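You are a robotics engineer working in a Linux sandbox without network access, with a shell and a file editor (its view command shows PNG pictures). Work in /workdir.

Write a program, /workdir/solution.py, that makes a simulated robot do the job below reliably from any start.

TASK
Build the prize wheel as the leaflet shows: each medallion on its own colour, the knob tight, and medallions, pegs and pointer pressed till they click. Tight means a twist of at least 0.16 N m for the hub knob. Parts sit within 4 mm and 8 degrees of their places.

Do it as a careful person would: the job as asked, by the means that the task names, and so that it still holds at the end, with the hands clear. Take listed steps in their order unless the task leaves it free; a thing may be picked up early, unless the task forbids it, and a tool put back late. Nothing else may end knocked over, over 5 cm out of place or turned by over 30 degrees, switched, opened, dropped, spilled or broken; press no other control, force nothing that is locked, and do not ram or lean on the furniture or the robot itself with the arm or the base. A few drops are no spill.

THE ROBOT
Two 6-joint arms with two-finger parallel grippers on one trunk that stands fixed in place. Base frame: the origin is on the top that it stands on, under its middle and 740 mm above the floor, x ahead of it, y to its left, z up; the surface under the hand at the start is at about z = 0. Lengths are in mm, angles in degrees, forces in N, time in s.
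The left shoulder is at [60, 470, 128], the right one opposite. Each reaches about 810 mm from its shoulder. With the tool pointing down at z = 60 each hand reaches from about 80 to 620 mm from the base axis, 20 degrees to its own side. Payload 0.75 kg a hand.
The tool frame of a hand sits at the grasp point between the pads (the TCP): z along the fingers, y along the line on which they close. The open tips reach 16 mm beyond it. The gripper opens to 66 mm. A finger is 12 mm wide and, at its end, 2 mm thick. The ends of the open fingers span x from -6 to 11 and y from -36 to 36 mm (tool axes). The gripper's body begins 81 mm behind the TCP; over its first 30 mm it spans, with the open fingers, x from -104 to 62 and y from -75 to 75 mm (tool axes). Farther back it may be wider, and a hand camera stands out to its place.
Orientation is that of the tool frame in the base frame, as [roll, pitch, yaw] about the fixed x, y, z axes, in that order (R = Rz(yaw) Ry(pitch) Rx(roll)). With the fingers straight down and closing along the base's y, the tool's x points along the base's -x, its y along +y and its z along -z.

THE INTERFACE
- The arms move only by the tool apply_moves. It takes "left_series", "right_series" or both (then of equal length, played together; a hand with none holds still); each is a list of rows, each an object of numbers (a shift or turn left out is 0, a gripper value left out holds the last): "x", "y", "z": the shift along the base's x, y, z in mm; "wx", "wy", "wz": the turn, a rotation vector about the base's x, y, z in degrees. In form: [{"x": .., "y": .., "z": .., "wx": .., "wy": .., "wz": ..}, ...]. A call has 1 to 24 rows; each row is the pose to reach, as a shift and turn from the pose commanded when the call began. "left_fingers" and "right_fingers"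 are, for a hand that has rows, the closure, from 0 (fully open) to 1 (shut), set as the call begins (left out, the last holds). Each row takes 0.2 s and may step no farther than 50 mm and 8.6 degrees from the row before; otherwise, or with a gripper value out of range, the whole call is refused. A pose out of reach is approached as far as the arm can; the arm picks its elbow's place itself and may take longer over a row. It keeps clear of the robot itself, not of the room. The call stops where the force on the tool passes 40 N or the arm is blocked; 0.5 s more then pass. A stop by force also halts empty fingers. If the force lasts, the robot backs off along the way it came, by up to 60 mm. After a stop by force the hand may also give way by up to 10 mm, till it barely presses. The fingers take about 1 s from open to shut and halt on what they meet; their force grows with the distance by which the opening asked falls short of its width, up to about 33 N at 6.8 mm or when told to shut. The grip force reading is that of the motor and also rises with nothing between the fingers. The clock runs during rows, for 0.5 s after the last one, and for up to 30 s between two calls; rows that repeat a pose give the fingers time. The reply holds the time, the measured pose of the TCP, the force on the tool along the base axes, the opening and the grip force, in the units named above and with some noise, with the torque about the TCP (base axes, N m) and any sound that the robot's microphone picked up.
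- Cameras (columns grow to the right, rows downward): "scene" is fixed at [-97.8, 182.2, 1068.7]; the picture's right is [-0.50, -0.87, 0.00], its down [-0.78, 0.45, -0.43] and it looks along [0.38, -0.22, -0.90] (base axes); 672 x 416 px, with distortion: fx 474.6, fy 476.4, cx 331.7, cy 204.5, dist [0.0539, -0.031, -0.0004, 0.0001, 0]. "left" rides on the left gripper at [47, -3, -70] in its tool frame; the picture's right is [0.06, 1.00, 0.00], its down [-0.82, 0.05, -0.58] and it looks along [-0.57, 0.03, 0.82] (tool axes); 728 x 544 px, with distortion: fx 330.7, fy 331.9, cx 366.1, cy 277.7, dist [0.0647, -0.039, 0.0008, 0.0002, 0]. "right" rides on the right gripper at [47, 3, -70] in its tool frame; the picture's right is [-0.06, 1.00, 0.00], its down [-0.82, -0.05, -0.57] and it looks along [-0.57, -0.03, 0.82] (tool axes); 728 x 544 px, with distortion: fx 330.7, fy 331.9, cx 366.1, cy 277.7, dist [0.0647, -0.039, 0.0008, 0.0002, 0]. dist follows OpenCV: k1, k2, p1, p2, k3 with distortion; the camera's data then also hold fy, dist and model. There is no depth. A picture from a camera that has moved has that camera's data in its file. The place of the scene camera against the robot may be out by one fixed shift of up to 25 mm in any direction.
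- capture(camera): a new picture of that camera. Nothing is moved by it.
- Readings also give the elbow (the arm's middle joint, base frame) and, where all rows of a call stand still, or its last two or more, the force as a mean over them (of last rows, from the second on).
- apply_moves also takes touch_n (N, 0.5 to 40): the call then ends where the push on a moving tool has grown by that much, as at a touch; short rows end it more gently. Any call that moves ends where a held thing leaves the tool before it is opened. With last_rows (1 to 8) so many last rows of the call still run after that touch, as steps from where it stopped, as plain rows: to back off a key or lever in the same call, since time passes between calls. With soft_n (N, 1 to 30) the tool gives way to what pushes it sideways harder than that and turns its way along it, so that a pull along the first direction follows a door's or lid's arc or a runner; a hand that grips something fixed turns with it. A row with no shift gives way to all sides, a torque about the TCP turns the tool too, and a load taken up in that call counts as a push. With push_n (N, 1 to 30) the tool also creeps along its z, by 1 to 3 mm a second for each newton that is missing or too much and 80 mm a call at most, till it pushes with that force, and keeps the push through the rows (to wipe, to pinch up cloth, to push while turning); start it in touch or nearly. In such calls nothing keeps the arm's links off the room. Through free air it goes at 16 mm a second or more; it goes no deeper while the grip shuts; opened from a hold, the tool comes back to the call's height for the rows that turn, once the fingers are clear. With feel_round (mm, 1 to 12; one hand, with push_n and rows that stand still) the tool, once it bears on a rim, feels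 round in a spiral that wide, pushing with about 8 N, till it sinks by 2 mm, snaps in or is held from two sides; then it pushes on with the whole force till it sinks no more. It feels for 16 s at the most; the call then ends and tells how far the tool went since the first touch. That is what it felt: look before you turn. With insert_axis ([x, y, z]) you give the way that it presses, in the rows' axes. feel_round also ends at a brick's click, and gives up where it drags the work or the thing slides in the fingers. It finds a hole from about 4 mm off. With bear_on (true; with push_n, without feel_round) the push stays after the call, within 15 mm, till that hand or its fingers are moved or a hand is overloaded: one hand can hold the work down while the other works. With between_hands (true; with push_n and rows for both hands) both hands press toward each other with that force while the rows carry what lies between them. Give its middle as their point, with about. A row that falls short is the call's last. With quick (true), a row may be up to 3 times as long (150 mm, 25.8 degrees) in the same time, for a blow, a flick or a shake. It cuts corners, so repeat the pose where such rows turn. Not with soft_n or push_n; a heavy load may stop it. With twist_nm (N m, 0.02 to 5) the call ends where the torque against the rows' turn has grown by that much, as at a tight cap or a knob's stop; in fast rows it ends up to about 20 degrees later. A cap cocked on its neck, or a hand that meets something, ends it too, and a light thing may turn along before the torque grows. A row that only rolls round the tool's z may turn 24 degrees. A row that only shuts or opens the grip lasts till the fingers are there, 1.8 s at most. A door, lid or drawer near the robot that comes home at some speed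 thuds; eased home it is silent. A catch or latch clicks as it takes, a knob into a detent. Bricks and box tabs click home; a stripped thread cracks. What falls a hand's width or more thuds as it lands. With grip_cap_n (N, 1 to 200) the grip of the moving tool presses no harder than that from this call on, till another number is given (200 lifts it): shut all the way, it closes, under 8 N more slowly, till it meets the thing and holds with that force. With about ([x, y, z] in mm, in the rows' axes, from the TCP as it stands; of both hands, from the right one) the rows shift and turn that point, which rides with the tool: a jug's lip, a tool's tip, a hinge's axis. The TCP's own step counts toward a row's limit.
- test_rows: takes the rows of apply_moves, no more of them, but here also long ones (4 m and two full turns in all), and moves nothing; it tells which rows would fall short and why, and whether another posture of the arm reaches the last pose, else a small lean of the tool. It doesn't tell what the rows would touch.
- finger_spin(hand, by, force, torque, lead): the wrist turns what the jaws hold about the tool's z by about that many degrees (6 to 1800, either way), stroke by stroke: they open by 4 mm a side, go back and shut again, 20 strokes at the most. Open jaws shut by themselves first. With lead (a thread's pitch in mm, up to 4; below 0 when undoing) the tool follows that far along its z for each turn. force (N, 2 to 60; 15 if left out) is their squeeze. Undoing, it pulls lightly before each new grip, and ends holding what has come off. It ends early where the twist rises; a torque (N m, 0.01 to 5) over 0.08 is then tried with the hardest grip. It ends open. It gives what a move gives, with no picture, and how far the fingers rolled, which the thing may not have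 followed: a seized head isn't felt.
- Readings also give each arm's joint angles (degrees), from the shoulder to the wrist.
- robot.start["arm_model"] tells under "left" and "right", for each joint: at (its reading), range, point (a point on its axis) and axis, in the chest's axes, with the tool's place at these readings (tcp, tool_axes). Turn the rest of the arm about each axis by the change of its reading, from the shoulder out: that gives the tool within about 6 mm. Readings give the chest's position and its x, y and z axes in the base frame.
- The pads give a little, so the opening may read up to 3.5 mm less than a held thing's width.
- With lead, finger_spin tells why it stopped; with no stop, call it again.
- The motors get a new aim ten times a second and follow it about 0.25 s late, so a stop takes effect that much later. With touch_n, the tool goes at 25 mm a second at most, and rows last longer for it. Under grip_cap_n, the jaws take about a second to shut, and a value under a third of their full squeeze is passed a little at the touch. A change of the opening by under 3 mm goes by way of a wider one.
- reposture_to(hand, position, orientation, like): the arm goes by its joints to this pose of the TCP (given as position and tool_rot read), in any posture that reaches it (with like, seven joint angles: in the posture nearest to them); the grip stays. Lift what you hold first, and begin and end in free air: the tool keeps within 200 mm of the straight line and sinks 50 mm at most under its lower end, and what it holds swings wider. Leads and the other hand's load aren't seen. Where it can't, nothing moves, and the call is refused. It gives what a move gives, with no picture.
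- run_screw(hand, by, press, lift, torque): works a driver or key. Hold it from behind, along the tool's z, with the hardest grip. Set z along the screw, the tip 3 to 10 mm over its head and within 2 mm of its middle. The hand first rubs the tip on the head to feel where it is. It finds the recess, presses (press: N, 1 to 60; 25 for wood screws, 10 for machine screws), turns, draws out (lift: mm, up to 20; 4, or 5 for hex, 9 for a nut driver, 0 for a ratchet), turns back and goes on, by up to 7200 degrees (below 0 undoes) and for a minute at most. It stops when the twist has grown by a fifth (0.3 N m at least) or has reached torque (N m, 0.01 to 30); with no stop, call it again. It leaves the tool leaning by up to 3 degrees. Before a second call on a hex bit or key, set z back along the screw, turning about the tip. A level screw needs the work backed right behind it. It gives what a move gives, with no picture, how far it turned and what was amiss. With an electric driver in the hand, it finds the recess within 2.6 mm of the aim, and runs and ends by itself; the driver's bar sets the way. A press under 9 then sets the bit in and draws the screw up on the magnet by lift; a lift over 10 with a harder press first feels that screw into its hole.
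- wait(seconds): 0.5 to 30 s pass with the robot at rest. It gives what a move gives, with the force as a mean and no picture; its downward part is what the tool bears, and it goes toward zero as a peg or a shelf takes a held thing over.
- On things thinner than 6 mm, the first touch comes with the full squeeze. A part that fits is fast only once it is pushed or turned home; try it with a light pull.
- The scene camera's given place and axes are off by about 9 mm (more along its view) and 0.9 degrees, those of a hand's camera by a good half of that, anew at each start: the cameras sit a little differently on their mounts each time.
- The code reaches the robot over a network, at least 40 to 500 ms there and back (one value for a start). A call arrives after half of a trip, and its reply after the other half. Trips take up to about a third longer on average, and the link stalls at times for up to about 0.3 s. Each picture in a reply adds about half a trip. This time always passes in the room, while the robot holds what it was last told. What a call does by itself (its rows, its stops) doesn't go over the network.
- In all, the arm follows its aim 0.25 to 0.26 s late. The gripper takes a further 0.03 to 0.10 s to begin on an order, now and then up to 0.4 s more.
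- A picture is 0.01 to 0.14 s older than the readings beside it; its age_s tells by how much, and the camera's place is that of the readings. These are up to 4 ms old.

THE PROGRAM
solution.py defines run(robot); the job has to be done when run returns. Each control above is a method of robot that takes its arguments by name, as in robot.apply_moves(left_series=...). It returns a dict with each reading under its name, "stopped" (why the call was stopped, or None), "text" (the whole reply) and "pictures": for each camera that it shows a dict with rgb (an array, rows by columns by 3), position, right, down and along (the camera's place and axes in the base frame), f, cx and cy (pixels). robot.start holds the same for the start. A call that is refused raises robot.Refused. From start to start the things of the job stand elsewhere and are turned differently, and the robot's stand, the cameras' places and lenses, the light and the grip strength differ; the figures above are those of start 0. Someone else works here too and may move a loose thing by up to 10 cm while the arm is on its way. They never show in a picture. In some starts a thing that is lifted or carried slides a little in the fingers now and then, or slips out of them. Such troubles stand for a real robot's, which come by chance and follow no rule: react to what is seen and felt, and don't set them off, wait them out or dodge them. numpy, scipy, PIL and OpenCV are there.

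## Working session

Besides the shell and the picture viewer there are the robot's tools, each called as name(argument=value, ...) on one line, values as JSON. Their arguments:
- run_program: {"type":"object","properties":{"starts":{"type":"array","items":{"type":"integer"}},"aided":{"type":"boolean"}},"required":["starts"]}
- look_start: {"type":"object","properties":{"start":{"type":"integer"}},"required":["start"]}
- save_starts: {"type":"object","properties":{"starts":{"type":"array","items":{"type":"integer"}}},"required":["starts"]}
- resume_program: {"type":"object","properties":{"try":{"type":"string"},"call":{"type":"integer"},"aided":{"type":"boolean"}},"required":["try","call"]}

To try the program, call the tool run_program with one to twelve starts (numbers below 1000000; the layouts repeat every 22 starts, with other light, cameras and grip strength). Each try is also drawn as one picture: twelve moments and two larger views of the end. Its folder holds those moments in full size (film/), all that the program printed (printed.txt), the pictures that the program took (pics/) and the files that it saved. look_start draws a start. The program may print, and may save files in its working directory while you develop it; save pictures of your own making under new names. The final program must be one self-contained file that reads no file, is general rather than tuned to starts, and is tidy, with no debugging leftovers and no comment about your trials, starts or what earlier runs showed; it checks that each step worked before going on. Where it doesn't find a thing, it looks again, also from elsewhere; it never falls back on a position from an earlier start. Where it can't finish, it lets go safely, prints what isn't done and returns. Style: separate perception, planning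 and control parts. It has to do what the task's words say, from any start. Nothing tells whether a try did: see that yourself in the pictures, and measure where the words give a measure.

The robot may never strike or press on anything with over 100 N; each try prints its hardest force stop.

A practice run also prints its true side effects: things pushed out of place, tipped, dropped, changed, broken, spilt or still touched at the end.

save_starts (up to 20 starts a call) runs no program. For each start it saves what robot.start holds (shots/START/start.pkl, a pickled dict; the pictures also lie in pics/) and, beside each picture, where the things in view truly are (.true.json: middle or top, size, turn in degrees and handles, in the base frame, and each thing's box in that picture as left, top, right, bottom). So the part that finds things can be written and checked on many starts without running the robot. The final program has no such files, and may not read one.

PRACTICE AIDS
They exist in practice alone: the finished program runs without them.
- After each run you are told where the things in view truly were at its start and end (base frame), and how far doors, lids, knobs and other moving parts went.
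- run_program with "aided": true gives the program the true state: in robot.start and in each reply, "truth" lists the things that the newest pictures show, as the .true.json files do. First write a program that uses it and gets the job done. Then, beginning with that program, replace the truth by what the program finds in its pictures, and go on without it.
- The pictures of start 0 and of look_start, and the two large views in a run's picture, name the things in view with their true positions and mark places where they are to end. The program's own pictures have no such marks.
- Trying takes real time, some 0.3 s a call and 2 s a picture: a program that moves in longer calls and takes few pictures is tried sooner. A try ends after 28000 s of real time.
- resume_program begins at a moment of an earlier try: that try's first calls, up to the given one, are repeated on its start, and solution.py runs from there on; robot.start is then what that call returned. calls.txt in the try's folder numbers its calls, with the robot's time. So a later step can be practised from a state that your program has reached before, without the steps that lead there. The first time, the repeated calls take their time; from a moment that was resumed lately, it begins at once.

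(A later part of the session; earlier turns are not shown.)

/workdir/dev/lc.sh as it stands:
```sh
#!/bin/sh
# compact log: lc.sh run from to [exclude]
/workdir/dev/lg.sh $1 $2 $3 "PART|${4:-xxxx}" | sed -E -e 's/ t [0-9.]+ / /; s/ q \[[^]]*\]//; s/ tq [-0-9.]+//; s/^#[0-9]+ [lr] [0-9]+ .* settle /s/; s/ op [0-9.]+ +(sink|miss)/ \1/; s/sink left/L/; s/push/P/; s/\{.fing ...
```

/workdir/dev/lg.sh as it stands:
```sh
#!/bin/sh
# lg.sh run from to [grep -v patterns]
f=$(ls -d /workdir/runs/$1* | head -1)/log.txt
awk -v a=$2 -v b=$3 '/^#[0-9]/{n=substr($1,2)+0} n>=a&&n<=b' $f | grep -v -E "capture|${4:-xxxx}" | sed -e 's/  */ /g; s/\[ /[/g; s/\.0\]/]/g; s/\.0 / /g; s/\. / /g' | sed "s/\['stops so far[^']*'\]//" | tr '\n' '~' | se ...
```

run_program(starts=[12,34,56,78], aided=true)

```text
start 12: the program ran to its end; ended at 447 s after 226 calls; force stops 0; side effects: none; picture: runs/061_start12/film.png
truly, at the start (base frame, mm): wheel base middle [358.0, 40.0, 45.0], turned -90.0 degrees; nylon bearing middle [273.0, -453.0, 6.0], turned 45.0 degrees; prize wheel middle [370.0, 302.0, 20.0], turned -69.0 degrees; long spacer middle [466.0, -193.0, 33.0], turned 176.0 degrees; red medallion middle [500.0, -48.0, 11.0], turned -116.0 degrees; yellow medallion middle [134.0, -310.0, 11.0], turned -140.0 degrees; green medallion middle [217.0, -157.0, 11.0], turned -42.0 degrees; blue medallion middle [503.0, -139.0, 11.0], turned 118.0 degrees; white medallion middle [505.0, 42.0, 11.0], turned 167.0 degrees; hub knob middle [453.0, -456.0, 9.0], turned 52.0 degrees; black medallion middle [421.0, -294.0, 15.0], turned -172.0 degrees; brass peg middle [326.0, -138.0, 19.0], turned 71.0 degrees; brass peg middle [425.0, -178.0, 19.0], turned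 45.0 degrees; brass peg middle [524.0, -237.0, 15.0], turned -166.0 degrees; brass peg middle [159.0, -98.0, 15.0], turned 65.0 degrees; brass peg middle [431.0, -235.0, 19.0], turned 90.0 degrees
truly, at the end (base frame, mm): wheel base middle [358.0, 40.0, 45.0], turned -90.0 degrees; nylon bearing middle [273.0, -453.0, 6.0], turned 45.0 degrees; prize wheel middle [370.0, 302.0, 20.0], turned -69.0 degrees; long spacer middle [466.0, -193.0, 33.0], turned 176.0 degrees; red medallion middle [500.0, -48.0, 11.0], turned -116.0 degrees; yellow medallion middle [134.0, -310.0, 11.0], turned -140.0 degrees; green medallion middle [217.0, -157.0, 11.0], turned -42.0 degrees; blue medallion middle [503.0, -139.0, 11.0], turned 118.0 degrees; white medallion middle [505.0, 42.0, 11.0], turned 167.0 degrees; hub knob middle [453.0, -456.0, 9.0], turned 52.0 degrees; black medallion middle [421.0, -294.0, 15.0], turned -172.0 degrees; brass peg middle [326.0, -138.0, 19.0], turned 71.0 degrees; brass peg middle [425.0, -178.0, 19.0], turned 45.0 degrees; brass peg middle [524.0, -237.0, 15.0], turned -166.0 degrees; brass peg middle [159.0, -98.0, 15.0], turned 65.0 degrees; brass peg middle [431.0, -235.0, 19.0], turned 90.0 degrees
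leg done 161 [110. -15.   6.]
leg done 186 [ 453. -396.   10.]
leg done 225 [110.  15.   6.]
DONE
calls 226 real 681 robot 565 cpu 100 mem 317

start 34: the program ran to its end; ended at 669 s after 351 calls; force stops 0; side effects: none; picture: runs/061_start34/film.png
truly, at the start (base frame, mm): wheel base middle [358.0, 40.0, 45.0], turned -90.0 degrees; nylon bearing middle [273.0, -453.0, 6.0], turned 45.0 degrees; prize wheel middle [370.0, 302.0, 20.0], turned -69.0 degrees; long spacer middle [466.0, -193.0, 33.0], turned 176.0 degrees; red medallion middle [500.0, -48.0, 11.0], turned -116.0 degrees; yellow medallion middle [134.0, -310.0, 11.0], turned -140.0 degrees; green medallion middle [217.0, -157.0, 11.0], turned -42.0 degrees; blue medallion middle [503.0, -139.0, 11.0], turned 118.0 degrees; white medallion middle [505.0, 42.0, 11.0], turned 167.0 degrees; hub knob middle [453.0, -456.0, 9.0], turned 52.0 degrees; black medallion middle [421.0, -294.0, 15.0], turned -172.0 degrees; brass peg middle [326.0, -138.0, 19.0], turned 71.0 degrees; brass peg middle [425.0, -178.0, 19.0], turned 45.0 degrees; brass peg middle [524.0, -237.0, 15.0], turned -166.0 degrees; brass peg middle [159.0, -98.0, 15.0], turned 65.0 degrees; brass peg middle [431.0, -235.0, 19.0], turned 90.0 degrees
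truly, at the end (base frame, mm): wheel base middle [287.0, 22.0, 45.0], turned -91.0 degrees; nylon bearing middle [273.0, -453.0, 6.0], turned 45.0 degrees; prize wheel middle [370.0, 302.0, 20.0], turned -69.0 degrees; long spacer middle [466.0, -193.0, 33.0], turned 176.0 degrees; red medallion middle [500.0, -48.0, 11.0], turned -116.0 degrees; yellow medallion middle [134.0, -310.0, 11.0], turned -140.0 degrees; green medallion middle [217.0, -157.0, 11.0], turned -42.0 degrees; blue medallion middle [503.0, -139.0, 11.0], turned 118.0 degrees; white medallion middle [505.0, 42.0, 11.0], turned 167.0 degrees; hub knob middle [453.0, -456.0, 9.0], turned 52.0 degrees; black medallion middle [421.0, -294.0, 15.0], turned -172.0 degrees; brass peg middle [326.0, -138.0, 19.0], turned 71.0 degrees; brass peg middle [425.0, -178.0, 19.0], turned 45.0 degrees; brass peg middle [524.0, -237.0, 15.0], turned -166.0 degrees; brass peg middle [159.0, -98.0, 15.0], turned 65.0 degrees; brass peg middle [431.0, -235.0, 19.0], turned 90.0 degrees
setback: something was moved during the calibration
   at 128
leg done 284 [110.  15.   6.]
leg done 309 [ 455. -395.   10.]
leg done 350 [110. -15.   6.]
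DONE
calls 351 real 976 robot 842 cpu 124 mem 313

start 56: the program ran to its end; ended at 480 s after 235 calls; force stops 0; side effects: none; picture: runs/061_start56/film.png
truly, at the start (base frame, mm): wheel base middle [358.0, 40.0, 45.0], turned -90.0 degrees; nylon bearing middle [273.0, -453.0, 6.0], turned 45.0 degrees; prize wheel middle [370.0, 302.0, 20.0], turned -69.0 degrees; long spacer middle [466.0, -193.0, 33.0], turned 176.0 degrees; red medallion middle [500.0, -48.0, 11.0], turned -116.0 degrees; yellow medallion middle [134.0, -310.0, 11.0], turned -140.0 degrees; green medallion middle [217.0, -157.0, 11.0], turned -42.0 degrees; blue medallion middle [503.0, -139.0, 11.0], turned 118.0 degrees; white medallion middle [505.0, 42.0, 11.0], turned 167.0 degrees; hub knob middle [453.0, -456.0, 9.0], turned 52.0 degrees; black medallion middle [421.0, -294.0, 15.0], turned -172.0 degrees; brass peg middle [326.0, -138.0, 19.0], turned 71.0 degrees; brass peg middle [425.0, -178.0, 19.0], turned 45.0 degrees; brass peg middle [524.0, -237.0, 15.0], turned -166.0 degrees; brass peg middle [159.0, -98.0, 15.0], turned 65.0 degrees; brass peg middle [431.0, -235.0, 19.0], turned 90.0 degrees
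truly, at the end (base frame, mm): wheel base middle [358.0, 40.0, 45.0], turned -90.0 degrees; nylon bearing middle [273.0, -453.0, 6.0], turned 45.0 degrees; prize wheel middle [370.0, 302.0, 20.0], turned -69.0 degrees; long spacer middle [466.0, -193.0, 33.0], turned 176.0 degrees; red medallion middle [500.0, -48.0, 11.0], turned -116.0 degrees; yellow medallion middle [134.0, -310.0, 11.0], turned -140.0 degrees; green medallion middle [217.0, -157.0, 11.0], turned -42.0 degrees; blue medallion middle [503.0, -139.0, 11.0], turned 118.0 degrees; white medallion middle [505.0, 42.0, 11.0], turned 167.0 degrees; hub knob middle [453.0, -456.0, 9.0], turned 52.0 degrees; black medallion middle [421.0, -294.0, 15.0], turned -172.0 degrees; brass peg middle [326.0, -138.0, 19.0], turned 71.0 degrees; brass peg middle [425.0, -178.0, 19.0], turned 45.0 degrees; brass peg middle [524.0, -237.0, 15.0], turned -166.0 degrees; brass peg middle [159.0, -98.0, 15.0], turned 65.0 degrees; brass peg middle [431.0, -235.0, 19.0], turned 90.0 degrees
leg done 168 [125. -45.   6.]
leg done 194 [ 454. -397.   10.]
leg done 234 [125. -45.   6.]
DONE
calls 235 real 734 robot 591 cpu 124 mem 335

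start 78: the program ran to its end; ended at 423 s after 220 calls; force stops 0; side effects: none; picture: runs/061_start78/film.png
truly, at the start (base frame, mm): wheel base middle [358.0, 40.0, 45.0], turned -90.0 degrees; nylon bearing middle [273.0, -453.0, 6.0], turned 45.0 degrees; prize wheel middle [370.0, 302.0, 20.0], turned -69.0 degrees; long spacer middle [466.0, -193.0, 33.0], turned 176.0 degrees; red medallion middle [500.0, -48.0, 11.0], turned -116.0 degrees; yellow medallion middle [134.0, -310.0, 11.0], turned -140.0 degrees; green medallion middle [217.0, -157.0, 11.0], turned -42.0 degrees; blue medallion middle [503.0, -139.0, 11.0], turned 118.0 degrees; white medallion middle [505.0, 42.0, 11.0], turned 167.0 degrees; hub knob middle [453.0, -456.0, 9.0], turned 52.0 degrees; black medallion middle [421.0, -294.0, 15.0], turned -172.0 degrees; brass peg middle [326.0, -138.0, 19.0], turned 71.0 degrees; brass peg middle [425.0, -178.0, 19.0], turned 45.0 degrees; brass peg middle [524.0, -237.0, 15.0], turned -166.0 degrees; brass peg middle [159.0, -98.0, 15.0], turned 65.0 degrees; brass peg middle [431.0, -235.0, 19.0], turned 90.0 degrees
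truly, at the end (base frame, mm): wheel base middle [358.0, 40.0, 45.0], turned -90.0 degrees; prize wheel middle [370.0, 302.0, 20.0], turned -69.0 degrees; long spacer middle [466.0, -193.0, 33.0], turned 176.0 degrees; red medallion middle [500.0, -48.0, 11.0], turned -116.0 degrees; yellow medallion middle [134.0, -310.0, 11.0], turned -140.0 degrees; green medallion middle [217.0, -157.0, 11.0], turned -42.0 degrees; blue medallion middle [503.0, -139.0, 11.0], turned 118.0 degrees; white medallion middle [505.0, 42.0, 11.0], turned 167.0 degrees; hub knob middle [453.0, -456.0, 9.0], turned 52.0 degrees; black medallion middle [421.0, -294.0, 15.0], turned -172.0 degrees; brass peg middle [326.0, -138.0, 19.0], turned 71.0 degrees; brass peg middle [425.0, -178.0, 19.0], turned 45.0 degrees; brass peg middle [524.0, -237.0, 15.0], turned -166.0 degrees; brass peg middle [159.0, -98.0, 15.0], turned 65.0 degrees; brass peg middle [431.0, -235.0, 19.0], turned 90.0 degrees; brass peg middle [454.0, -396.0, 10.0], turned -90.0 degrees
leg done 175 [125. -45.   6.]
leg done 200 [ 455. -397.   10.]
~~~~~~^^^^^^^^^^^^^^^^^^^^^^^^^^^^^^^^^^^^^
  File "solution.py", line 2003, in play
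    return self.play(orders[last + 1:], opening, **options)
           ~~~~~~~~~^^^^^^^^^^^^^^^^^^^^^^^^^^^^^^^^^^^^^^^
  File "solution.py", line 1991, in play
    reply = self.robot.apply_moves(**options)
  File "solution.py", line 2714, in f
    t=time.time(); s.n+=1; r=getattr(s.r,k)(**a); s.t+=time.time()-t
                             ~~~~~~~~~~~~~~^^^^^
           ~~~~~~~~~~~~^^
Refused: row 1 steps farther than a row can; nothing moved

calls 220 real 642 robot 525 cpu 98 mem 330
```

```bash
cd /workdir; cat src/h_control.py; tail -60 runs/061_start78/printed.txt | cut -c1-200
```

```text
# =============================================================================================
# Control, first part: moving one arm.
# =============================================================================================

class Arm:
    """One arm, moved in true (calibrated) coordinates, with its sag and friction allowed for."""

    STIFFNESS = 2900  # of the shoulder, in N mm for each degree
    SHOULDER, SPIN = np.eye(6)[[1, 5]]

    def __init__(self, robot, side):
        self.robot, self.side = robot, side
        self.linkage = Linkage(robot.start["arm_model"][side], robot.start["chest position"])
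        self.rest = REST + np.sign(self.linkage.shoulder[1]) * np.array([18, 0, 0, 0, 0, 18])
        self.clicks = self.shakes = 0
        self.take(robot.start)
        camera = View(robot.start["pictures"][side]).pose
        self.rig = HandRig(self.linkage, inverse(self.linkage.tool(self.readings)) @ camera)
        self.command = self.balance

    def take(self, reply):
        axes = Rotation.from_euler("xyz", reply[self.side + "_tool_rot"], degrees=True).as_matrix()
        angles = np.array(reply[self.side + "_joint angles"])[Linkage.MOVING] * self.linkage.signs
        self.readings = self.linkage.sharpen(angles, pose(reply[self.side + "_position"], axes))
        self.opening, self.torque = reply[self.side + "_opening"], reply[self.side + "_torque"][2]
        for line in reply["text"].splitlines():
            if line.startswith("heard"):  # a part snaps home, and pops as it comes loose again
                self.clicks += line.count("snap") - line.count("pop")

    @property
    def joints(self):
        return self.readings + self.rig.error(self.readings)

    @property
    def balance(self):
        """The command under which the arm would stay as it is and push on nothing."""
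        return self.rig.order(self.joints)

    @property
    def tool(self):
        return self.linkage.tool(self.joints)

    @property
    def tip(self):
        return carry(self.tool, GRIP)

    @property
    def parked(self):
        return np.abs(self.joints - self.rest).max() < 10

    @property
    def reach(self):
        return length((self.tip - self.linkage.shoulder)[:2])

    def holds(self, width):
        return -4.5 < self.opening - width < .6

    def friction(self, joints):
        """The degrees by which each joint trails; the shoulder's grow with its load."""
        reach = length((self.linkage.tool(joints)[:3, 3] - self.linkage.shoulder)[:2])
        return np.array([.22, max(reach, 280) / 680, .48, .19, .15, .4])

    def posture(self, tool):
        joints = self.linkage.solve(tool)
        if joints is None:
            raise Setback(f"the {self.side} arm does not reach")
        return joints

    def play(self, orders, opening=None, **options):
        """One call of the robot, through commanded joint angles. Returns why it stopped, if so."""
        origin, rows = self.linkage.tool(self.command), [np.zeros(6)]
        for order in orders:
            row = gap(self.linkage.tool(order), origin)
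            if length(row[3:] - rows[-1][3:]) > 180:
                row[3:] -= 360 * unit(row[3:])
            rows.append(row)
        options[self.side + "_series"] = [dict(zip(("x", "y", "z", "wx", "wy", "wz"), row.tolist()))
                                          for row in rows[1:]]
        if opening is not None:
            options[self.side + "_fingers"] = float(np.clip(1 - opening / WIDE_OPEN, 0, 1))
        reply = self.robot.apply_moves(**options)
        self.take(reply)
        orders, stopped = [self.command, *orders], reply["stopped"]
        self.command = self.balance if stopped else orders[-1]
        if stopped and not ("twist_nm" in options and "torque" in stopped):
            raise (Setback if "left the tool" in stopped else Obstruction)(stopped)
        short = re.search(r"row (\d+): [^)]*short by ([\d.]+) mm", reply["text"])
        if short and not stopped:  # a row that falls short ends the call: go on from there
            last, missing = int(short[1]), float(short[2])
            share = missing / max(length((rows[last] - rows[last - 1])[:3]), missing, 1)
            self.command = orders[last] + share * (orders[last - 1] - orders[last])
            if orders[last + 1:]:
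                return self.play(orders[last + 1:], opening, **options)
        return stopped

    def follow(self, path, **options):
        """Runs through true joint angles, each led by its friction. Tells if it got to the end."""
        orders, lead, last, self.shakes = [self.command], np.zeros(6), self.joints, 0
        for joints in path:
            lead, last = np.clip(lead + (joints - last) / .04, -1, 1), joints
            order = self.rig.order(joints) + self.friction(joints) * lead
            orders += joint_line(self.linkage, orders[-1], order, 48, 8.2)
        for first in range(1, len(orders), 24):
            if self.play(orders[first:first + 24], **options):
                return False
            lag = gap(self.linkage.tool(self.command), self.linkage.tool(self.balance))
            if length(lag[:3]) > 35:
                self.command = self.balance
                raise Obstruction(f"the {self.side} arm was held up")
        trace("follow", self, last)  # DEV
        return True

    def shake(self, order):
        """Commands joint angles with a fading tremor, which frees the joints from their friction."""
        tremor = np.outer([-2.2, 2, -1.8, 1.55, -1.3, 1.1, 0], self.friction(order) * [1, 1, -1, 1, -1, 1])
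        self.play(joint_line(self.linkage, self.command, order, 12, 3) + list(order + tremor))

    def settle(self, goal, tolerance=np.inf, point=GRIP):
        """Brings a point of the tool to rest within a tolerance of where it is in a nearby pose."""
        joints, mended, heights = self.posture(goal), np.zeros(6), []
        for attempt in range(8):
            self.shake(self.rig.order(joints))
            error = carry(self.tool, point) - carry(goal, point)
            miss, heights = length(error * [1, 1, .3]), [*heights[-2:], error[2]]
            trace("settle", error)  # DEV
            propped = len(heights) > 2 and min(heights) > 3 and np.ptp(heights) < 1
            if propped or attempt > 2 and miss > 3.5:
                self.command = self.command - mended
                raise Setback(f"the {self.side} hand does not get to its place")
            self.shakes += 1
            mending = (self.joints - joints) / min(self.shakes + .6, 5)
            self.command, mended = self.command + mending, mended + mending
            if miss < tolerance * (1 + attempt / 6):
                break

    def travel(self, goal, space, load=np.zeros((0, 4)), **options):
        body = np.vstack([hand_body(round(options.get("opening", self.opening))), load])
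        self.follow(route(self.linkage, self.joints, goal, space, body), **options)

    def glide(self, goal, stride=15.0, **options):
        """Moves the tool straight to a pose."""
        self.follow([self.posture(tool) for tool in line(self.tool, goal, stride)], **options)

    def rise(self, height, **options):
        """Moves the tool straight up, as far as the arm reaches."""
        path = map(self.linkage.solve, line(self.tool, lifted(self.linkage, self.tool, height), 12))
        self.follow([joints for joints in path if joints is not None], **options)

    def over(self, goal, height):
        """The pose, so high over a goal, from which `sink` leads to it."""
        reach = length((carry(goal, GRIP) - self.linkage.shoulder)[:2])
        return self.linkage.tool(self.posture(goal) - self.SHOULDER * np.degrees(height / reach))

    def sink(self, depth, force, free=0.0):
        """Moves the hand down (or up) till it has gone so far, pushes so hard, or something clicks.

        Only the shoulder moves, so friction holds the other joints true. The first `free` mm are
        known to be clear. Returns the way that is left."""
        reach, friction = self.reach, self.friction(self.joints)[1]
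        way, aim, clicks = np.sign(depth), self.tip[2] - depth, self.clicks
        for _ in range(16):
            left = way * (self.tip[2] - aim)
            push = way * (self.command - self.balance)[1] - friction
            spare = .2 + force * reach / self.STIFFNESS - max(push, 0)
            trace("sink", left, push * self.STIFFNESS / reach)  # DEV
            if left < .8 or spare < .1 or self.clicks > clicks:
                break
            stride = min(np.degrees(left / reach), np.degrees(free / reach) + min(spare, .6))
            turn, free = way * (max(-push, 0) + max(stride, .15)) * self.SHOULDER, 0
            self.play([self.command + turn * share for share in (.33, .66, 1, 1)])
        return left

    def grip(self):
        self.play([self.command], opening=0)
        self.play([self.command] * 2)

    def relax(self):
        """Ceases to push."""
        self.play(joint_line(self.linkage, self.command, self.balance, 12, 3))

    def release(self, opening):
        self.relax()
        self.play([self.command] * 4, opening=opening)

    def spin(self, angle):
        """Turns the hand clockwise about its own axis."""
        turns = np.linspace(0, angle, int(abs(angle) / 20) + 2)[1:, None]
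        self.play(list(self.command + turns * self.SPIN))

    def look(self):
        view = View(self.robot.capture(camera=self.side)["pictures"][self.side])
        view.rig, view.joints = self.rig, self.readings
        view.pose = self.rig.camera(self.readings)
        trace("look", self, view)  # DEV
        return view

    def mask(self, view):
        for outline in Fingers(self.opening).sides:
            view.hide(carry(self.tool, outline), 3)
        return view
leg done 175 [125. -45.   6.]
leg done 200 [ 455. -397.   10.]
~~~~~~^^^^^^^^^^^^^^^^^^^^^^^^^^^^^^^^^^^^^
  File "solution.py", line 2003, in play
    return self.play(orders[last + 1:], opening, **options)
           ~~~~~~~~~^^^^^^^^^^^^^^^^^^^^^^^^^^^^^^^^^^^^^^^
  File "solution.py", line 1991, in play
    reply = self.robot.apply_moves(**options)
  File "solution.py", line 2714, in f
    t=time.time(); s.n+=1; r=getattr(s.r,k)(**a); s.t+=time.time()-t
                             ~~~~~~~~~~~~~~^^^^^
           ~~~~~~~~~~~~^^
Refused: row 1 steps farther than a row can; nothing moved

calls 220 real 642 robot 525 cpu 98 mem 330
```

```bash
cd /workdir; dev/lc.sh 061_start78 205 222; tail -5 runs/061_start78/calls.txt | cut -c1-600
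```

```text
#205 r 19 go s[-0.3 -0.9 -2.1]
#208 r 5 go
#209 r 9 [-51.6 -378 111.1] f [6.3 -2.2 -2.3] op 65.4 ["right hand out of reach, approached as far as the arm can: row 1 (row 1: the arm would meet the robot's body; short by 5 mm and 2 degrees)"]
#210 r 8 [-51.7 -377.9 111.2] f [4.8 -2.6 -2] op 65.4 ["right hand out of reach, approached as far as the arm can: row 1 (row 1: the arm would meet the robot's body; short by 11 mm and 5 degrees)"]
#211 r 7 [-51.9 -377.8 111.2] f [5.3 -1.7 -1.3] op 65.4 ["right hand out of reach, approached as far as the arm can: row 1 (row 1: the arm would meet the robot's body; short by 10 mm and 5 degrees)"]
#212 r 6 [-52 -377.8 111.3] f [5.5 -1.8 -1.4] op 65.4 ["right hand out of reach, approached as far as the arm can: row 1 (row 1: the arm would meet the robot's body; short by 15 mm and 4 degrees)"]
#213 r 5 [-52.1 -377.7 111.5] f [6.2 -1.4 -1.8] op 65.4 ["right hand out of reach, approached as far as the arm can: row 1 (row 1: the arm would meet the robot's body; short by 9 mm and 5 degrees)"]
#214 r 4 [-52.3 -377.6 111.6] f [4.5 -1.1 0] op 65.4 ["right hand out of reach, approached as far as the arm can: row 1 (row 1: the arm would meet the robot's body; short by 14 mm and 4 degrees)"]
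#215 r 3 [-52.5 -377.7 111.6] f [4.3 -0.3 -0.1] op 65.4 ["right hand out of reach, approached as far as the arm can: row 1 (row 1: the arm would meet the robot's body; short by 9 mm and 5 degrees)"]
#216 r 2 [-52.6 -377.7 111.6] f [4.4 -0.3 0.2] op 65.4 ["right hand out of reach, approached as far as the arm can: row 1 (row 1: the arm would meet the robot's body; short by 13 mm and 4 degrees)"] s[8.7 6.2 4.8]
#219 r 16 F0.0} [-52.8 -377.7 111.6] f [3.6 -0.3 0.2] op 65.4 ["right hand out of reach, approached as far as the arm can: row 1 (row 1: the arm would meet the robot's body; short by 6 mm and 7 degrees)"]
Traceback (most recent call last):
 File "solution.py", line 2792, in run
 main(job); print('DONE')
 



^^^^^
 File "solution.py", line 2823, in main
 last=one(last,frames); job.miss(last,last.middle); last=one(last)
 







^^^^^^^^^^^^^^^^^^
 File "solution.py", line 2292, in miss
 if not any(bench.adopt(self.inspect(lead), part.shape, lead) for lead in leads[:3] + [spot]):
 


^^^^^^^^^^^^^^^^^^^^^^^^^^^^^^^^^^^^^^^^^^^^^^^^^^^^^^^^^^^^^^^^^^^^^^^^^^^^^^^^^^
 File "solution.py", line 2292, in <genexpr>
 if not any(bench.adopt(self.inspect(lead), part.shape, lead) for lead in leads[:3] + [spot]):
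 











^^^^^^
 File "solution.py", line 2272, in inspect
 return [arm.mask(view) for view in self.visit(arm, postures)]
 









^^^^^^^^^^^^^^^
 File "solution.py", line 2180, in visit
 self.reach(arm, arm.linkage.tool(joints), opening=WIDE_OPEN)
 









^^^^^^^^^^^^^^^^^^^^^^^^^^^^^^^^^^^^^^^^^^^^^^^^^^
 File "solution.py", line 2149, in reach
 self.travel(arm, arm.posture(tool), **options)
 










^^^^^^^^^^^^^^^^^^^^^^^^^^^^^^^^^^^
 File "solution.py", line 2141, in travel
 arm.travel(joints, self.bench.space(), **options)
 









^^^^^^^^^^^^^^^^^^^^^^^^^^^^^^^^^^^^^^^
 File "solution.py", line 2048, in travel
 self.follow(route(self.linkage, self.joints, goal, space, body), **options)
 










^^^^^^^^^^^^^^^^^^^^^^^^^^^^^^^^^^^^^^^^^^^^^^^^^^^^^^^^^^^^^^^^
 File "solution.py", line 2014, in follow
 if self.play(orders[first:first + 24], **options):
 








^^^^^^^^^^^^^^^^^^^^^^^^^^^^^^^^^^^^^
 File "solution.py", line 2003, in play
 return self.play(orders[last + 1:], opening, **options)
 








^^^^^^^^^^^^^^^^^^^^^^^^^^^^^^^^^^^^^^^
 File "solution.py", line 1991, in play
 reply = self.robot.apply_moves(**options)
 File "solution.py", line 2714, in f
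 t=time.time(); s.n+=1; r=getattr(s.r,k)(**a); s.t+=time.time()-t
 













^^^^^
 











^^
Refused: row 1 steps farther than a row can; nothing moved

CHECKPOINT 220 end real 642 cpu 98
215 420.3 s apply_moves
216 421.0 s apply_moves
217 421.8 s apply_moves
218 421.9 s capture
219 422.7 s apply_moves
```

```bash
cd /workdir; cat src/i_job.py
```

```text
# =============================================================================================
# Control, second part: the job.
# =============================================================================================

class Job:
    PATIENCE = 12  # setbacks that are borne for one part
    REFITS = 6  # how often a part may have to be fitted anew
    TIGHT = .28  # N m beyond the wrist's own friction; .16 are asked
    THREAD = 1.25  # mm that the knob sinks in one turn

    def __init__(self, robot):
        self.robot, self.seeds = robot, itertools.count()
        self.faults = (Setback, robot.Refused, ValueError, cv2.error)  # the last two: a fit broke down
        self.arms = [Arm(robot, "left"), Arm(robot, "right")]
        self.bench = self.scene = self.before = self.hold = None
        self.tight = self.aligned = False

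    # ----- Getting about -----

    def travel(self, arm, joints, **options):
        """Takes an arm to a posture, with the other one out of its way."""
        for other in self.arms:
            if other is not arm and joints is not arm.rest:
                self.park(other)
        if self.hold and self.hold.arm is arm:
            arm.travel(joints, self.bench.space([self.hold.part]), self.hold.load)
            self.check_hold()
        else:
            arm.travel(joints, self.bench.space(), **options)

    def park(self, *arms):
        for arm in arms:
            if not arm.parked:
                self.travel(arm, arm.rest)

    def reach(self, arm, tool, **options):
        self.travel(arm, arm.posture(tool), **options)
        arm.settle(tool)

    def check_hold(self, leg=None):
        if not self.hold.firm:
            raise Setback(f"the {self.hold.part.shape.name} is not in the hand")
        if leg and not self.hold.suits(leg.give):
            raise Setback(f"the {self.hold.part.shape.name} has swivelled in the hand")

    # ----- Looking -----

    def look(self, arm):
        view = arm.look()
        if self.hold and self.hold.arm is arm:
            self.check_hold()
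            self.hold.sight(arm.mask(view) if self.hold.part.shape is WHEEL else view)
        return arm.mask(view)

    def overview(self):
        view = View(balanced(self.robot.capture(camera="scene")["pictures"]["scene"]))
        view.rig = self.scene = self.scene or SceneRig(view)
        view.pose = self.scene.camera(None)
        for arm in self.arms:
            for limb in arm.linkage.limbs(arm.joints):
                view.hide_solid(limb)
        trace("look", None, view)  # DEV
        return view

    def visit(self, arm, postures):
        """Pictures from each of the postures."""
        for joints in tour(arm.joints, postures):
            self.reach(arm, arm.linkage.tool(joints), opening=WIDE_OPEN)
            yield arm.look()

    def sweep(self, area, on_top):
        """Each arm with its pictures of its share of an area; of the base too if `on_top`."""
        space, cells = self.bench.space(), self.bench.floor(area.cells(25).reshape(-1, 3))
        cells = cells[(space.distance(cells + 75 * UP) > 15) & ((cells[:, 2] < 5) | on_top)] + 10 * UP
        nearer = np.argmin(length(cells[:, None] - self.bench.shoulders), 1)
        for index, arm in sorted(enumerate(self.arms), key=lambda pair: pair[1].parked):
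            if np.mean(nearer == index) > .12:
                for view in self.visit(arm, cover(arm.rig, cells[nearer == index], space, next(self.seeds))):
                    yield arm, view

    def orient(self):
        """Calibrates the cameras and arms on the large things, and finds the small parts."""
        def learn(arm, view):
            if arm not in seated and calibration.sight_fingers(view, arm.opening):
                seated.append(arm)
            views.append(arm.mask(view))
            calibration.sight_pieces(view, 520)
            for thing, piece in zip(bench.large, calibration.pieces):
                bench.move(thing, piece.frame)

        calibration, seated, views, self.scene = Calibration(), [], [], None
        for arm in self.arms:
            arm.follow(joint_line(arm.linkage, arm.joints, arm.rest))
            arm.rig = calibration.add(HandRig(arm.linkage, arm.rig.given))
        before = self.overview()
        calibration.add(before.rig)
        calibration.sight_pieces(before)
        bench = self.bench = Bench([Thing(piece.shape, piece.guess) for piece in calibration.pieces],
                                   np.array([arm.linkage.shoulder for arm in self.arms]))
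        for arm, beside in zip(self.arms, (bench.wheel, bench.tray)):
            for distances, count in (((340, 400), 1), ((200, 300), 3)):
                postures = [joints for thing in (beside, bench.base) for joints in vantages(
                    arm.rig, [thing.frame[:3, 3]], bench.space(), distances, count, next(self.seeds))]
                for view in self.visit(arm, postures):
                    learn(arm, view)
        for arm, view in self.sweep(bench.scatter, False):
            learn(arm, view)
        for view in [before, *views]:
            view.pose = view.rig.camera(view.joints)
        if not all(piece.found for piece in calibration.pieces[:3]):
            raise Absence("not all of the kit is to be seen")
        moved = bench.review(before) + self.review()
        if any(piece.found and thing in moved for thing, piece in zip(bench.large, calibration.pieces)):
            raise Setback("something was moved during the calibration")
        self.take_stock(views, bench.scatter)

    def review(self):
        """Checks from above that the large things lie where they did. Returns those that don't."""
        self.park(*self.arms)
        return self.bench.review(self.overview(), self.hold and self.hold.part)

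    def take_stock(self, views, area):
        """Notes the parts that pictures of an area show, and looks again at the doubtful ones."""
        bench, known = self.bench, self.bench.candidates
        bench.take_stock(views, area)
        for part in bench.parts:
            if part.score < SURE and part not in known and part in bench.parts:
                spot = bench.floor(part.middle[None])[0]
                views = self.inspect(spot)
                bench.candidates.remove(part)
                if not bench.adopt(views, part.shape, spot):
                    bench.candidates.append(part)
                    bench.take_stock(views, Area(spot, 80, 80))

    def survey(self, area):
        self.take_stock([arm.mask(view) for arm, view in self.sweep(area, True)], area)

    def find(self, seats):
        """The part to fit next, looked for ever more widely if none is known."""
        def rank(part):
            way = min(length(seat.frame[:3, 3] - part.middle) for seat in seats if seat.kind is part.shape)
            return part.frame[2, 2] < .9, way

        for least, area in ((.55, self.bench.scatter), (.42, self.bench.table), (0, None)):
            parts = [part for part in self.bench.parts
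                     if part.score > least and any(seat.kind is part.shape for seat in seats)]
            if parts:
                return min(parts, key=rank)
            if area:
                self.survey(area)
        raise Absence(f"no {seats[0].kind.name} is to be seen")

    def inspect(self, spot, distance=150):
        """Pictures of a spot from several sides, by the nearer hand and from as near as may be."""
        space, arms = self.bench.space(), sorted(self.arms, key=lambda arm: length(spot - arm.linkage.shoulder))
        for way, arm in itertools.product((distance, distance + 80), arms):
            postures = all_round(arm.rig, spot + 10 * UP, space, (way, way + 80), next(self.seeds))
            trace("inspect", spot.round(), len(postures))  # DEV
            if len(postures) > 2:
                return [arm.mask(view) for view in self.visit(arm, postures)]
        return []

    def seek(self, thing):
        """Looks for the base or the wheel, from above and then from near."""
        self.review()
        self.bench.relocate(self.inspect(thing.frame[:3, 3], 260), thing)

    def miss(self, part, spot):
        """Looks for a part that has got away near a spot: first where the table looks changed."""
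        bench, spot = self.bench, self.bench.floor(spot[None])[0]
        if part is bench.wheel:
            part.frame = level(spot, heading(part.frame[:, 0]))
            return self.seek(part)
        bench.candidates.remove(part)
        bench.refuted += [part] * int(part.score < SURE)
        if part.score > .55:
            self.review()
            changed = changes(self.before, self.overview(), bench.floor_map(bench.table))
            leads = [lead for lead in changed if 15 < length((lead - part.middle)[:2]) and bench.is_open(lead)]
            if not any(bench.adopt(self.inspect(lead), part.shape, lead) for lead in leads[:3] + [spot]):
                self.survey(Area(spot, 150, 150))

    # ----- Handling -----

    def pick(self, part, grasp):
        arm, kind = grasp.arm, part.shape
        self.reach(arm, lifted(arm.linkage, grasp.tool, HOVER), opening=grasp.opening)
        floor = carry(part.frame, kind.corners)[:, 2].min()
        estimate, planned = examined(self.look(arm), part), replace(part)
        if not estimate:
            self.miss(part, part.middle)
            raise Setback(f"the {kind.name} is not where it was seen")
        for attempt in range(3):
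            part.frame = estimate.frame
            goal = brought(grasp.tool, planned.frame, part.frame, kind)
            if length(part.middle - planned.middle) > 7 or length(gap(goal, grasp.tool)[3:]) > 14:
                raise Surprise(f"the {kind.name} lies otherwise than it seemed to")
            standoff = max(5.5 - lowest(grasp.tool, grasp.opening) + floor, 0)
            poised = shifted(goal, UP * standoff)
            if attempt and length((arm.tip - carry(poised, GRIP)) * [1, 1, .5]) < 1.5:
                break
            if not attempt:
                arm.glide(shifted(poised, 2 * UP), 9)
            arm.settle(poised, 1)
            estimate = estimate.loosened(arm.tool, WOBBLE).refined(self.look(arm), kind)
            trace("closer", part, estimate)  # DEV
            if estimate.share < .15:
                raise Setback(f"the {kind.name} is not between the fingers")
        for tolerance in (2, 2.5):
            if abs(arm.tip[2] - carry(goal, GRIP)[2]) > tolerance:
                arm.sink(arm.tip[2] - carry(goal, GRIP)[2], 1.5, 3)
                arm.relax()
        arm.grip()
        self.hold = Hold(part, grasp, inverse(arm.tool) @ estimate.frame)
        self.check_hold()
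        arm.rise(HOVER)
        self.check_hold()

    def set_down(self, leg):
        """Sets the held part on a free spot; just as it hangs, if the hand cannot right it."""
        hold, arm, goal = self.hold, self.hold.arm, leg.give.tool
        overhang = 0 if hold.suits(leg.give) else 25
        self.reach(arm, shifted(goal, UP * (HOVER + overhang)))
        self.look(arm)
        if not overhang:
            self.check_hold(leg)
            goal = hold.bringing(goal, leg.stop.frame)
        arm.glide(arm.over(goal, STANDOFF + overhang + 2), 9)
        arm.settle(arm.over(goal, STANDOFF + overhang), 2)
        arm.sink(arm.tip[2] - carry(goal, GRIP)[2] + 2.5, 1, STANDOFF - 3)
        self.let_go(leg.give.opening)
        hold.part.frame = brought(hold.part.frame, hold.part.frame, leg.stop.frame, hold.part.shape)

    def let_go(self, opening):
        hold, arm = self.hold, self.hold.arm
        self.check_hold()
        hold.part.frame, self.hold = arm.tool @ hold.frame, None
        arm.release(opening)
        arm.rise(HOVER)

    def sight_seat(self, arm, seat, tolerance=15):
        """Looks at a seat, notes where its holder lies, and returns the seat's estimate."""
        expected = seat.expected()
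        target = seat.sighted(self.look(arm), expected)
        if not target.share:
            self.seek(seat.holder)
            raise Setback(f"the seat of the {seat.kind.name} is not to be seen")
        self.bench.move(seat.holder, target.frame @ inverse(seat.place))
        if length(gap(target.frame, expected.frame)[:3]) > tolerance:
            raise Setback(f"the seat of the {seat.kind.name} has moved")
        return target

    def line_up(self, leg, target, bias):
        """Poises the held part over its seat. Returns the seat's estimate and the tool's pose
        with the part home."""
        seat, hold, arm = leg.stop.seat, self.hold, self.hold.arm
        for attempt in range(4):
            self.check_hold(leg)
            home = hold.bringing(leg.give.tool, shifted(target.frame, bias))
            poised = arm.over(shifted(home, UP * seat.entry), seat.lead + STANDOFF)
            way = carry(poised, hold.frame[:3, 3]) - carry(arm.tool, hold.frame[:3, 3])
            trace("line_up", hold, target, way)  # DEV
            if attempt == 3 or length(way * [1, 1, .2]) < 1 and length(gap(poised, arm.tool)[3:]) < 3:
                return target, home
            if length(way) > 6 or length(gap(poised, arm.tool)[3:]) > 3:
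                arm.glide(shifted(poised, 3 * UP), 10)
            arm.settle(poised, .75, hold.frame[:3, 3])
            target = seat.sighted(self.look(arm), target)

    def insert(self, leg, target):
        """Puts the held part in its seat."""
        seat, part, arm = leg.stop.seat, self.hold.part, self.hold.arm
        finish = self.press if seat.clicks else self.screw if seat.kind is KNOB else self.slide
        for attempt, aside in enumerate((0, 0, 1.3, -1.3)):
            target, home = self.line_up(leg, target, unit(arm.tool[:3, 0] * [1, 1, 0]) * aside)
            height = carry(home, GRIP)[2]
            if finish(arm, seat, home, arm.tip[2] - height - seat.entry, attempt):
                self.let_go(leg.give.opening)
                if finish == self.slide:
                    self.confirm(arm, part, target)
                return self.bench.fill(seat, part)
            arm.relax()
            arm.rise(height + seat.entry + seat.lead + STANDOFF + 10 - arm.tip[2])
            arm.settle(arm.tool)
            target = seat.sighted(self.look(arm), target.loosened(seat.holder.frame, 1.5, 1.5, .1, .1, .1, 2))
        raise Setback(f"the {seat.kind.name} does not go in")

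    def press(self, arm, seat, home, air, attempt):
        """Presses a part into its seat. Tells if it clicked, or at least stands upright in there.
        A peg would stand just as deep beside its socket, so it has to click."""
        clicks = arm.clicks
        left = arm.sink(air + seat.entry + 6, 6 + attempt, air - 2)
        if arm.clicks == clicks and left < 6 + seat.entry / 3 and seat.kind is PEG:
            arm.sink(max(left, 2), 12)
        if arm.clicks > clicks or left > 6 + seat.entry / 3 or seat.kind is PEG:
            return arm.clicks > clicks
        arm.relax()
        self.look(arm)
        return (arm.tool @ self.hold.frame)[2, 2] > .99

    @staticmethod
    def slide(arm, seat, home, air, attempt):
        """Starts a part gently on its pin and, if it goes on, lowers it all the way."""
        if arm.sink(air + 8, 3 + attempt, air - seat.lead - 2) > 3:
            return False
        arm.glide(shifted(home, 4 * UP), 5)
        arm.sink(max(arm.tip[2] - carry(home, GRIP)[2], 0) + 1.5, 2.5)
        return True

    def screw(self, arm, seat, home, air, attempt):
        """Starts the knob on its thread. Tells if it then holds against a light pull."""
        return (arm.sink(air + 5, 2.5, air - 2) > 1
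                and self.stroke(arm, carry(arm.tool, self.hold.frame[:3, 3]))
                and arm.sink(-9, 2.5) > 3)

    def stroke(self, arm, axis):
        """Turns the knob clockwise about its axis. Tells if it ran freely all the way."""
        tool, turns = arm.tool, np.linspace(0, STROKE / 2 - arm.joints[5], 47)[1:]
        path = [shifted(turned(tool, -UP * turn, axis), -UP * self.THREAD * turn / 360) for turn in turns]
        return arm.follow(map(arm.posture, path), twist_nm=.2)

    def confirm(self, arm, part, target):
        """Makes sure with a picture that a part lies on its seat."""
        turn = heading(part.frame[:, 0]) - heading(target.frame[:, 0])
        guess = target.at(level((0, 0, 0), turn)).loosened(target.frame, 2, 2, 2, 1, 1, 3)
        seen = guess.refined(self.look(arm), part.shape, 10)
        trace("confirm", part, seen, guess)  # DEV
        if seen.share < .25 or length(gap(seen.frame, guess.frame)[:3]) > 4.5:
            self.miss(part, part.middle)
            raise Setback(f"the {part.shape.name} does not lie on its seat")
        if part is self.bench.wheel:
            part.frame = level([*seen.frame[:2, 3], 34], heading(seen.frame[:, 0]))

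    # ----- Work on the fitted parts -----

    def tighten(self, seat):
        """Turns the knob, stroke by stroke, till it withstands a fresh grip too."""
        def grasp():
            return shifted(tool, (knob.frame[:3, 3] - carry(tool, GRIP)) * [1, 1, 0])

        arm, tool = wrench(self.arms, seat)
        opening, free, idle = 2 * KNOB.radius + 22, True, []
        self.reach(arm, shifted(tool, 25 * UP), opening=opening)
        knob = self.sight_seat(arm, seat).at(pose(3 * UP)).loosened(seat.frame, 0, 0, 3, 0, 0, 0)
        arm.glide(shifted(grasp(), 3 * UP), 9)
        for _ in range(14):
            for _ in range(3):
                arm.settle(grasp(), 1)
                seen = knob.loosened(knob.frame, 2, 2, 1, .3, .3, .1).refined(self.look(arm), KNOB)
                trace("knob", round(seen.share, 2), seen.frame[:3, 3], arm.tip)  # DEV
                knob = seen if seen.share > .3 else knob
                if length(gap(grasp(), arm.tool)[:2]) < 1.5:
                    break
            arm.grip()
            if not arm.holds(2 * KNOB.radius):
                arm.release(opening)
                if seen.share < .3:
                    return self.undo(seat)
                raise Setback("the knob slid out of the fingers")
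            if not free and self.withstands(arm, np.median(idle)):
                self.tight = True
                arm.play([arm.command] * 4, opening=opening)
                arm.rise(HOVER)
                return True
            free = self.stroke(arm, knob.frame[:3, 3])
            knob = replace(knob, frame=shifted(knob.frame, (arm.tip - knob.frame[:3, 3]) * [1, 1, 0]))
            arm.release(opening)
            arm.spin(arm.posture(grasp())[5] - arm.joints[5] - 2)
            idle.append(abs(arm.torque))
        raise Setback("the knob does not get tight")

    def withstands(self, arm, idle):
        """Twists the knob on a little at a time. Tells if the twist rose to that of a tight knob."""
        for _ in range(15):
            arm.spin(2)
            if arm.torque - idle > self.TIGHT:
                print(f"the knob is twisted tight with {arm.torque - idle:.2f} N m")
                return True
        return False

    @property
    def unclicked(self):
        """How many of the fitted parts, by the sounds so far, have still to click home."""
        return (sum(seat.filled and seat.clicks for seat in self.bench.seats)
                - sum(arm.clicks for arm in self.arms))

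    def push_home(self, seat, force):
        """Presses on a fitted part with the shut fingers."""
        arm, tool = thumb(self.bench.space(), self.arms, seat)
        before = seat.frame
        self.reach(arm, shifted(tool, UP * HOVER), opening=FORK)
        tool = shifted(tool, gap(self.sight_seat(arm, seat).frame, before)[:3])
        arm.glide(arm.over(tool, STANDOFF + 6), 9, opening=0)
        arm.settle(arm.over(tool, STANDOFF + 3), 1)
        air = arm.tip[2] - carry(tool, GRIP)[2]
        arm.sink(air + 7, force, air - 3)
        arm.relax()
        arm.rise(HOVER)

    def secure(self, seat):
        """Presses the part in a seat, and then its neighbours, till no click is missing."""
        fitted = sorted((other for other in self.bench.seats if other.filled and other.clicks),
                        key=lambda other: length(gap(other.frame, seat.frame)[:3]))
        for other, force in [(seat, 10)] + [(other, 15) for other in fitted[:3]]:
            if self.unclicked > 0:
                self.push_home(other, force)
        return self.unclicked <= 0 or self.undo(seat)

    def check_aim(self, seat):
        """Measures from several sides how the pointer stands, and has it refitted if it is askew."""
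        turns = []
        for view in self.inspect(carry(seat.frame, UP * POINTER.height)):
            target = seat.sighted(view, seat.expected())
            seen = target.loosened(target.frame, .5, .5, 1, .5, .5, 6).refined(view, POINTER, 12)
            trace("aim", round(target.share, 2), round(seen.share, 2), gap(seen.frame, target.frame))  # DEV
            if seen.share > .5:
                turns.append(gap(seen.frame, target.frame)[5])
        trace("pointer", heading(seat.frame[:, 0]))  # DEV
        if not turns:
            raise Absence("the pointer is not to be seen on its post")
        print(f"the pointer is {abs(np.median(turns)):.1f} degrees off its place")
        return abs(np.median(turns)) < 6 or self.undo(seat)

    def undo(self, seat):
        """Counts a part that cannot be made fast as loose again, to be fitted anew."""
        print(f"the {seat.kind.name} has to be fitted anew")
        self.recover()
        self.bench.empty(seat)
        return True

    def turn_wheel(self, aim, tolerance):
        """Turns the wheel to a heading by a medallion, with the open fingers as a fork."""
        def remaining():
            return wrap(aim - heading(wheel.frame[:, 0]))

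        wheel, turn = self.bench.wheel, wrap(aim - heading(self.bench.wheel.frame[:, 0]))
        if abs(turn) > tolerance:
            free = [arm for arm in self.arms if not self.hold or arm is not self.hold.arm]
            arm, seat, place, share = fork(self.bench, free, turn)
            self.reach(arm, shifted(wheel.frame @ place, UP * HOVER), opening=FORK)
            self.sight_seat(arm, seat)
            turn = share * (turn + wrap(remaining() - turn))
            arm.glide(shifted(wheel.frame @ place, 2 * UP), 9)
            arm.settle(wheel.frame @ place, 2)
            angles = np.linspace(0, turn + 2.5 * np.sign(turn), int(abs(turn) / 6) + 4)
            path = [arm.posture(wheel.frame @ level((0, 0, 0), angle) @ place) for angle in angles]
            wheel.frame = wheel.frame @ level((0, 0, 0), turn)
            arm.follow(path, opening=31)
            arm.release(FORK)
            arm.rise(HOVER)
            self.sight_seat(arm, seat)
            self.secure(seat)
        return abs(remaining()) <= tolerance

    # ----- The sequence -----

    def carry_on(self, part, seats, setbacks):
        """Brings a part one leg nearer to a seat, or into it."""
        if not self.hold:
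            self.bench.disentangle(part)
        leg, turn = Planner(self.bench, self.arms, part, seats, self.hold, setbacks).next_leg()
        trace("leg", part, leg, turn)  # DEV
        if turn:
            return self.turn_wheel(heading(self.bench.wheel.frame[:, 0]) + turn, min(abs(turn) / 2, 12))
        arm, seat, target = leg.give.arm, leg.stop.seat, None
        if not self.hold:  # against this picture, a part that gets away will stand out
            self.park(*self.arms)
            self.before = self.overview()
        if seat and part.shape is WHEEL:  # once in the hand, the wheel hides the axle
            target = seat.expected()
            if not self.hold:
                self.reach(arm, lookout(leg.give.tool, seat))
                target = self.sight_seat(arm, seat)
        if not self.hold:
            self.pick(part, leg.take)
        if seat:
            self.reach(arm, lookout(leg.give.tool, seat))
            if target:
                self.look(arm)
            self.insert(leg, target or self.sight_seat(arm, seat))
        else:
            self.set_down(leg)

    def recover(self):
        """Brings the hands clear after a setback, and looks for a part that has got away."""
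        lost = self.hold if self.hold and not self.hold.firm else None
        if lost:
            lost.arm.release(max(lost.grasp.opening, lost.arm.opening + 8))
        for arm in self.arms:
            height = 100 + (self.hold.part.shape.pinch if self.hold else 0)
            if arm.tip[2] < height:
                arm.relax()
                arm.rise(height - arm.tip[2])
        if lost:
            self.hold = None
            self.miss(lost.part, lost.arm.tip)

    def persist(self, action):
        """Repeats an action, which is told the number of setbacks so far, till it says it is done."""
        setbacks = troubled = 0
        for _ in range(3 * self.PATIENCE):
            try:
                if troubled:
                    self.recover()
                troubled = False
                if action(int(setbacks)):
                    return
            except self.faults as setback:
                print("setback:", setback)
                trace("setback", setback)  # DEV
                setbacks, troubled = setbacks + getattr(setback, "weight", 1), True
                if setbacks >= self.PATIENCE:
                    break
        raise Setback("too many setbacks")

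    def fit_one(self, seats):
        """Fills one of the seats."""
        def advance(setbacks):
            nonlocal part, since
            if part in self.bench.candidates and setbacks > since + 2 and not self.hold:
                self.miss(part, part.middle)
            if part not in self.bench.candidates:
                part, since = self.find(seats), setbacks
            self.carry_on(part, [seat for seat in seats if seat.kind is part.shape], setbacks)
            return any(seat.filled for seat in seats)

        part, since = None, 0
        self.persist(advance)
        seat = next(seat for seat in seats if seat.filled)
        if seat.kind is KNOB:
            self.persist(lambda setbacks: self.tighten(seat))
            self.persist(lambda setbacks: self.review() or True)  # the wheel may have turned along
        if seat.clicks:
            self.persist(lambda setbacks: self.secure(seat))
        if seat.kind is POINTER and seat.filled:
            self.persist(lambda setbacks: self.check_aim(seat))

    def home(self, tolerance):
        """Turns the wheel's red sector to the pointer's post, as the leaflet shows it."""
        self.persist(lambda setbacks: any(self.turn_wheel(heading(self.bench.base.frame[:, 0]), limit)
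                                          for limit in np.linspace(tolerance, 6.5, 4)))

    def build(self):
        self.persist(lambda setbacks: self.orient() or True)
        for _ in range(len(self.bench.seats) + self.REFITS):
            empty = self.bench.due
            if not empty:
                break
            trace("checkpoint", self, empty)  # DEV
            if empty[0].kind is SPACER:
                self.home(3)
            self.fit_one(empty)
        self.persist(lambda setbacks: self.review() or True)
        self.home(6)
        self.aligned = True

    def withdraw(self):
        """Sets down whatever is still in a hand, and brings both hands clear."""
        if self.hold:
            self.set_down(Planner(self.bench, self.arms, self.hold.part, [], self.hold, 0).refuge())
        if self.bench:
            self.park(*self.arms)
        return True

    def arrears(self):
        """What is not done."""
        if not self.bench:
            return ["the kit was not found, so nothing is built"]
        return ([f"a {seat.kind.name} is not fitted" for seat in self.bench.seats if not seat.filled]
                + ["the knob is not tight"] * (not self.tight)
                + ["a part has not clicked home"] * max(self.unclicked, 0)
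                + ["the wheel and the pointer are not lined up"] * (not self.aligned))


def run(robot):
    job = Job(robot)
    for task in (job.build, job.recover, lambda: job.persist(lambda setbacks: job.withdraw())):
        try:
            task()
        except job.faults as setback:
            print("gave up:", setback)
    for arrear in job.arrears():
        print("not done:", arrear)
    if not job.arrears():
        print("the prize wheel is built")
```

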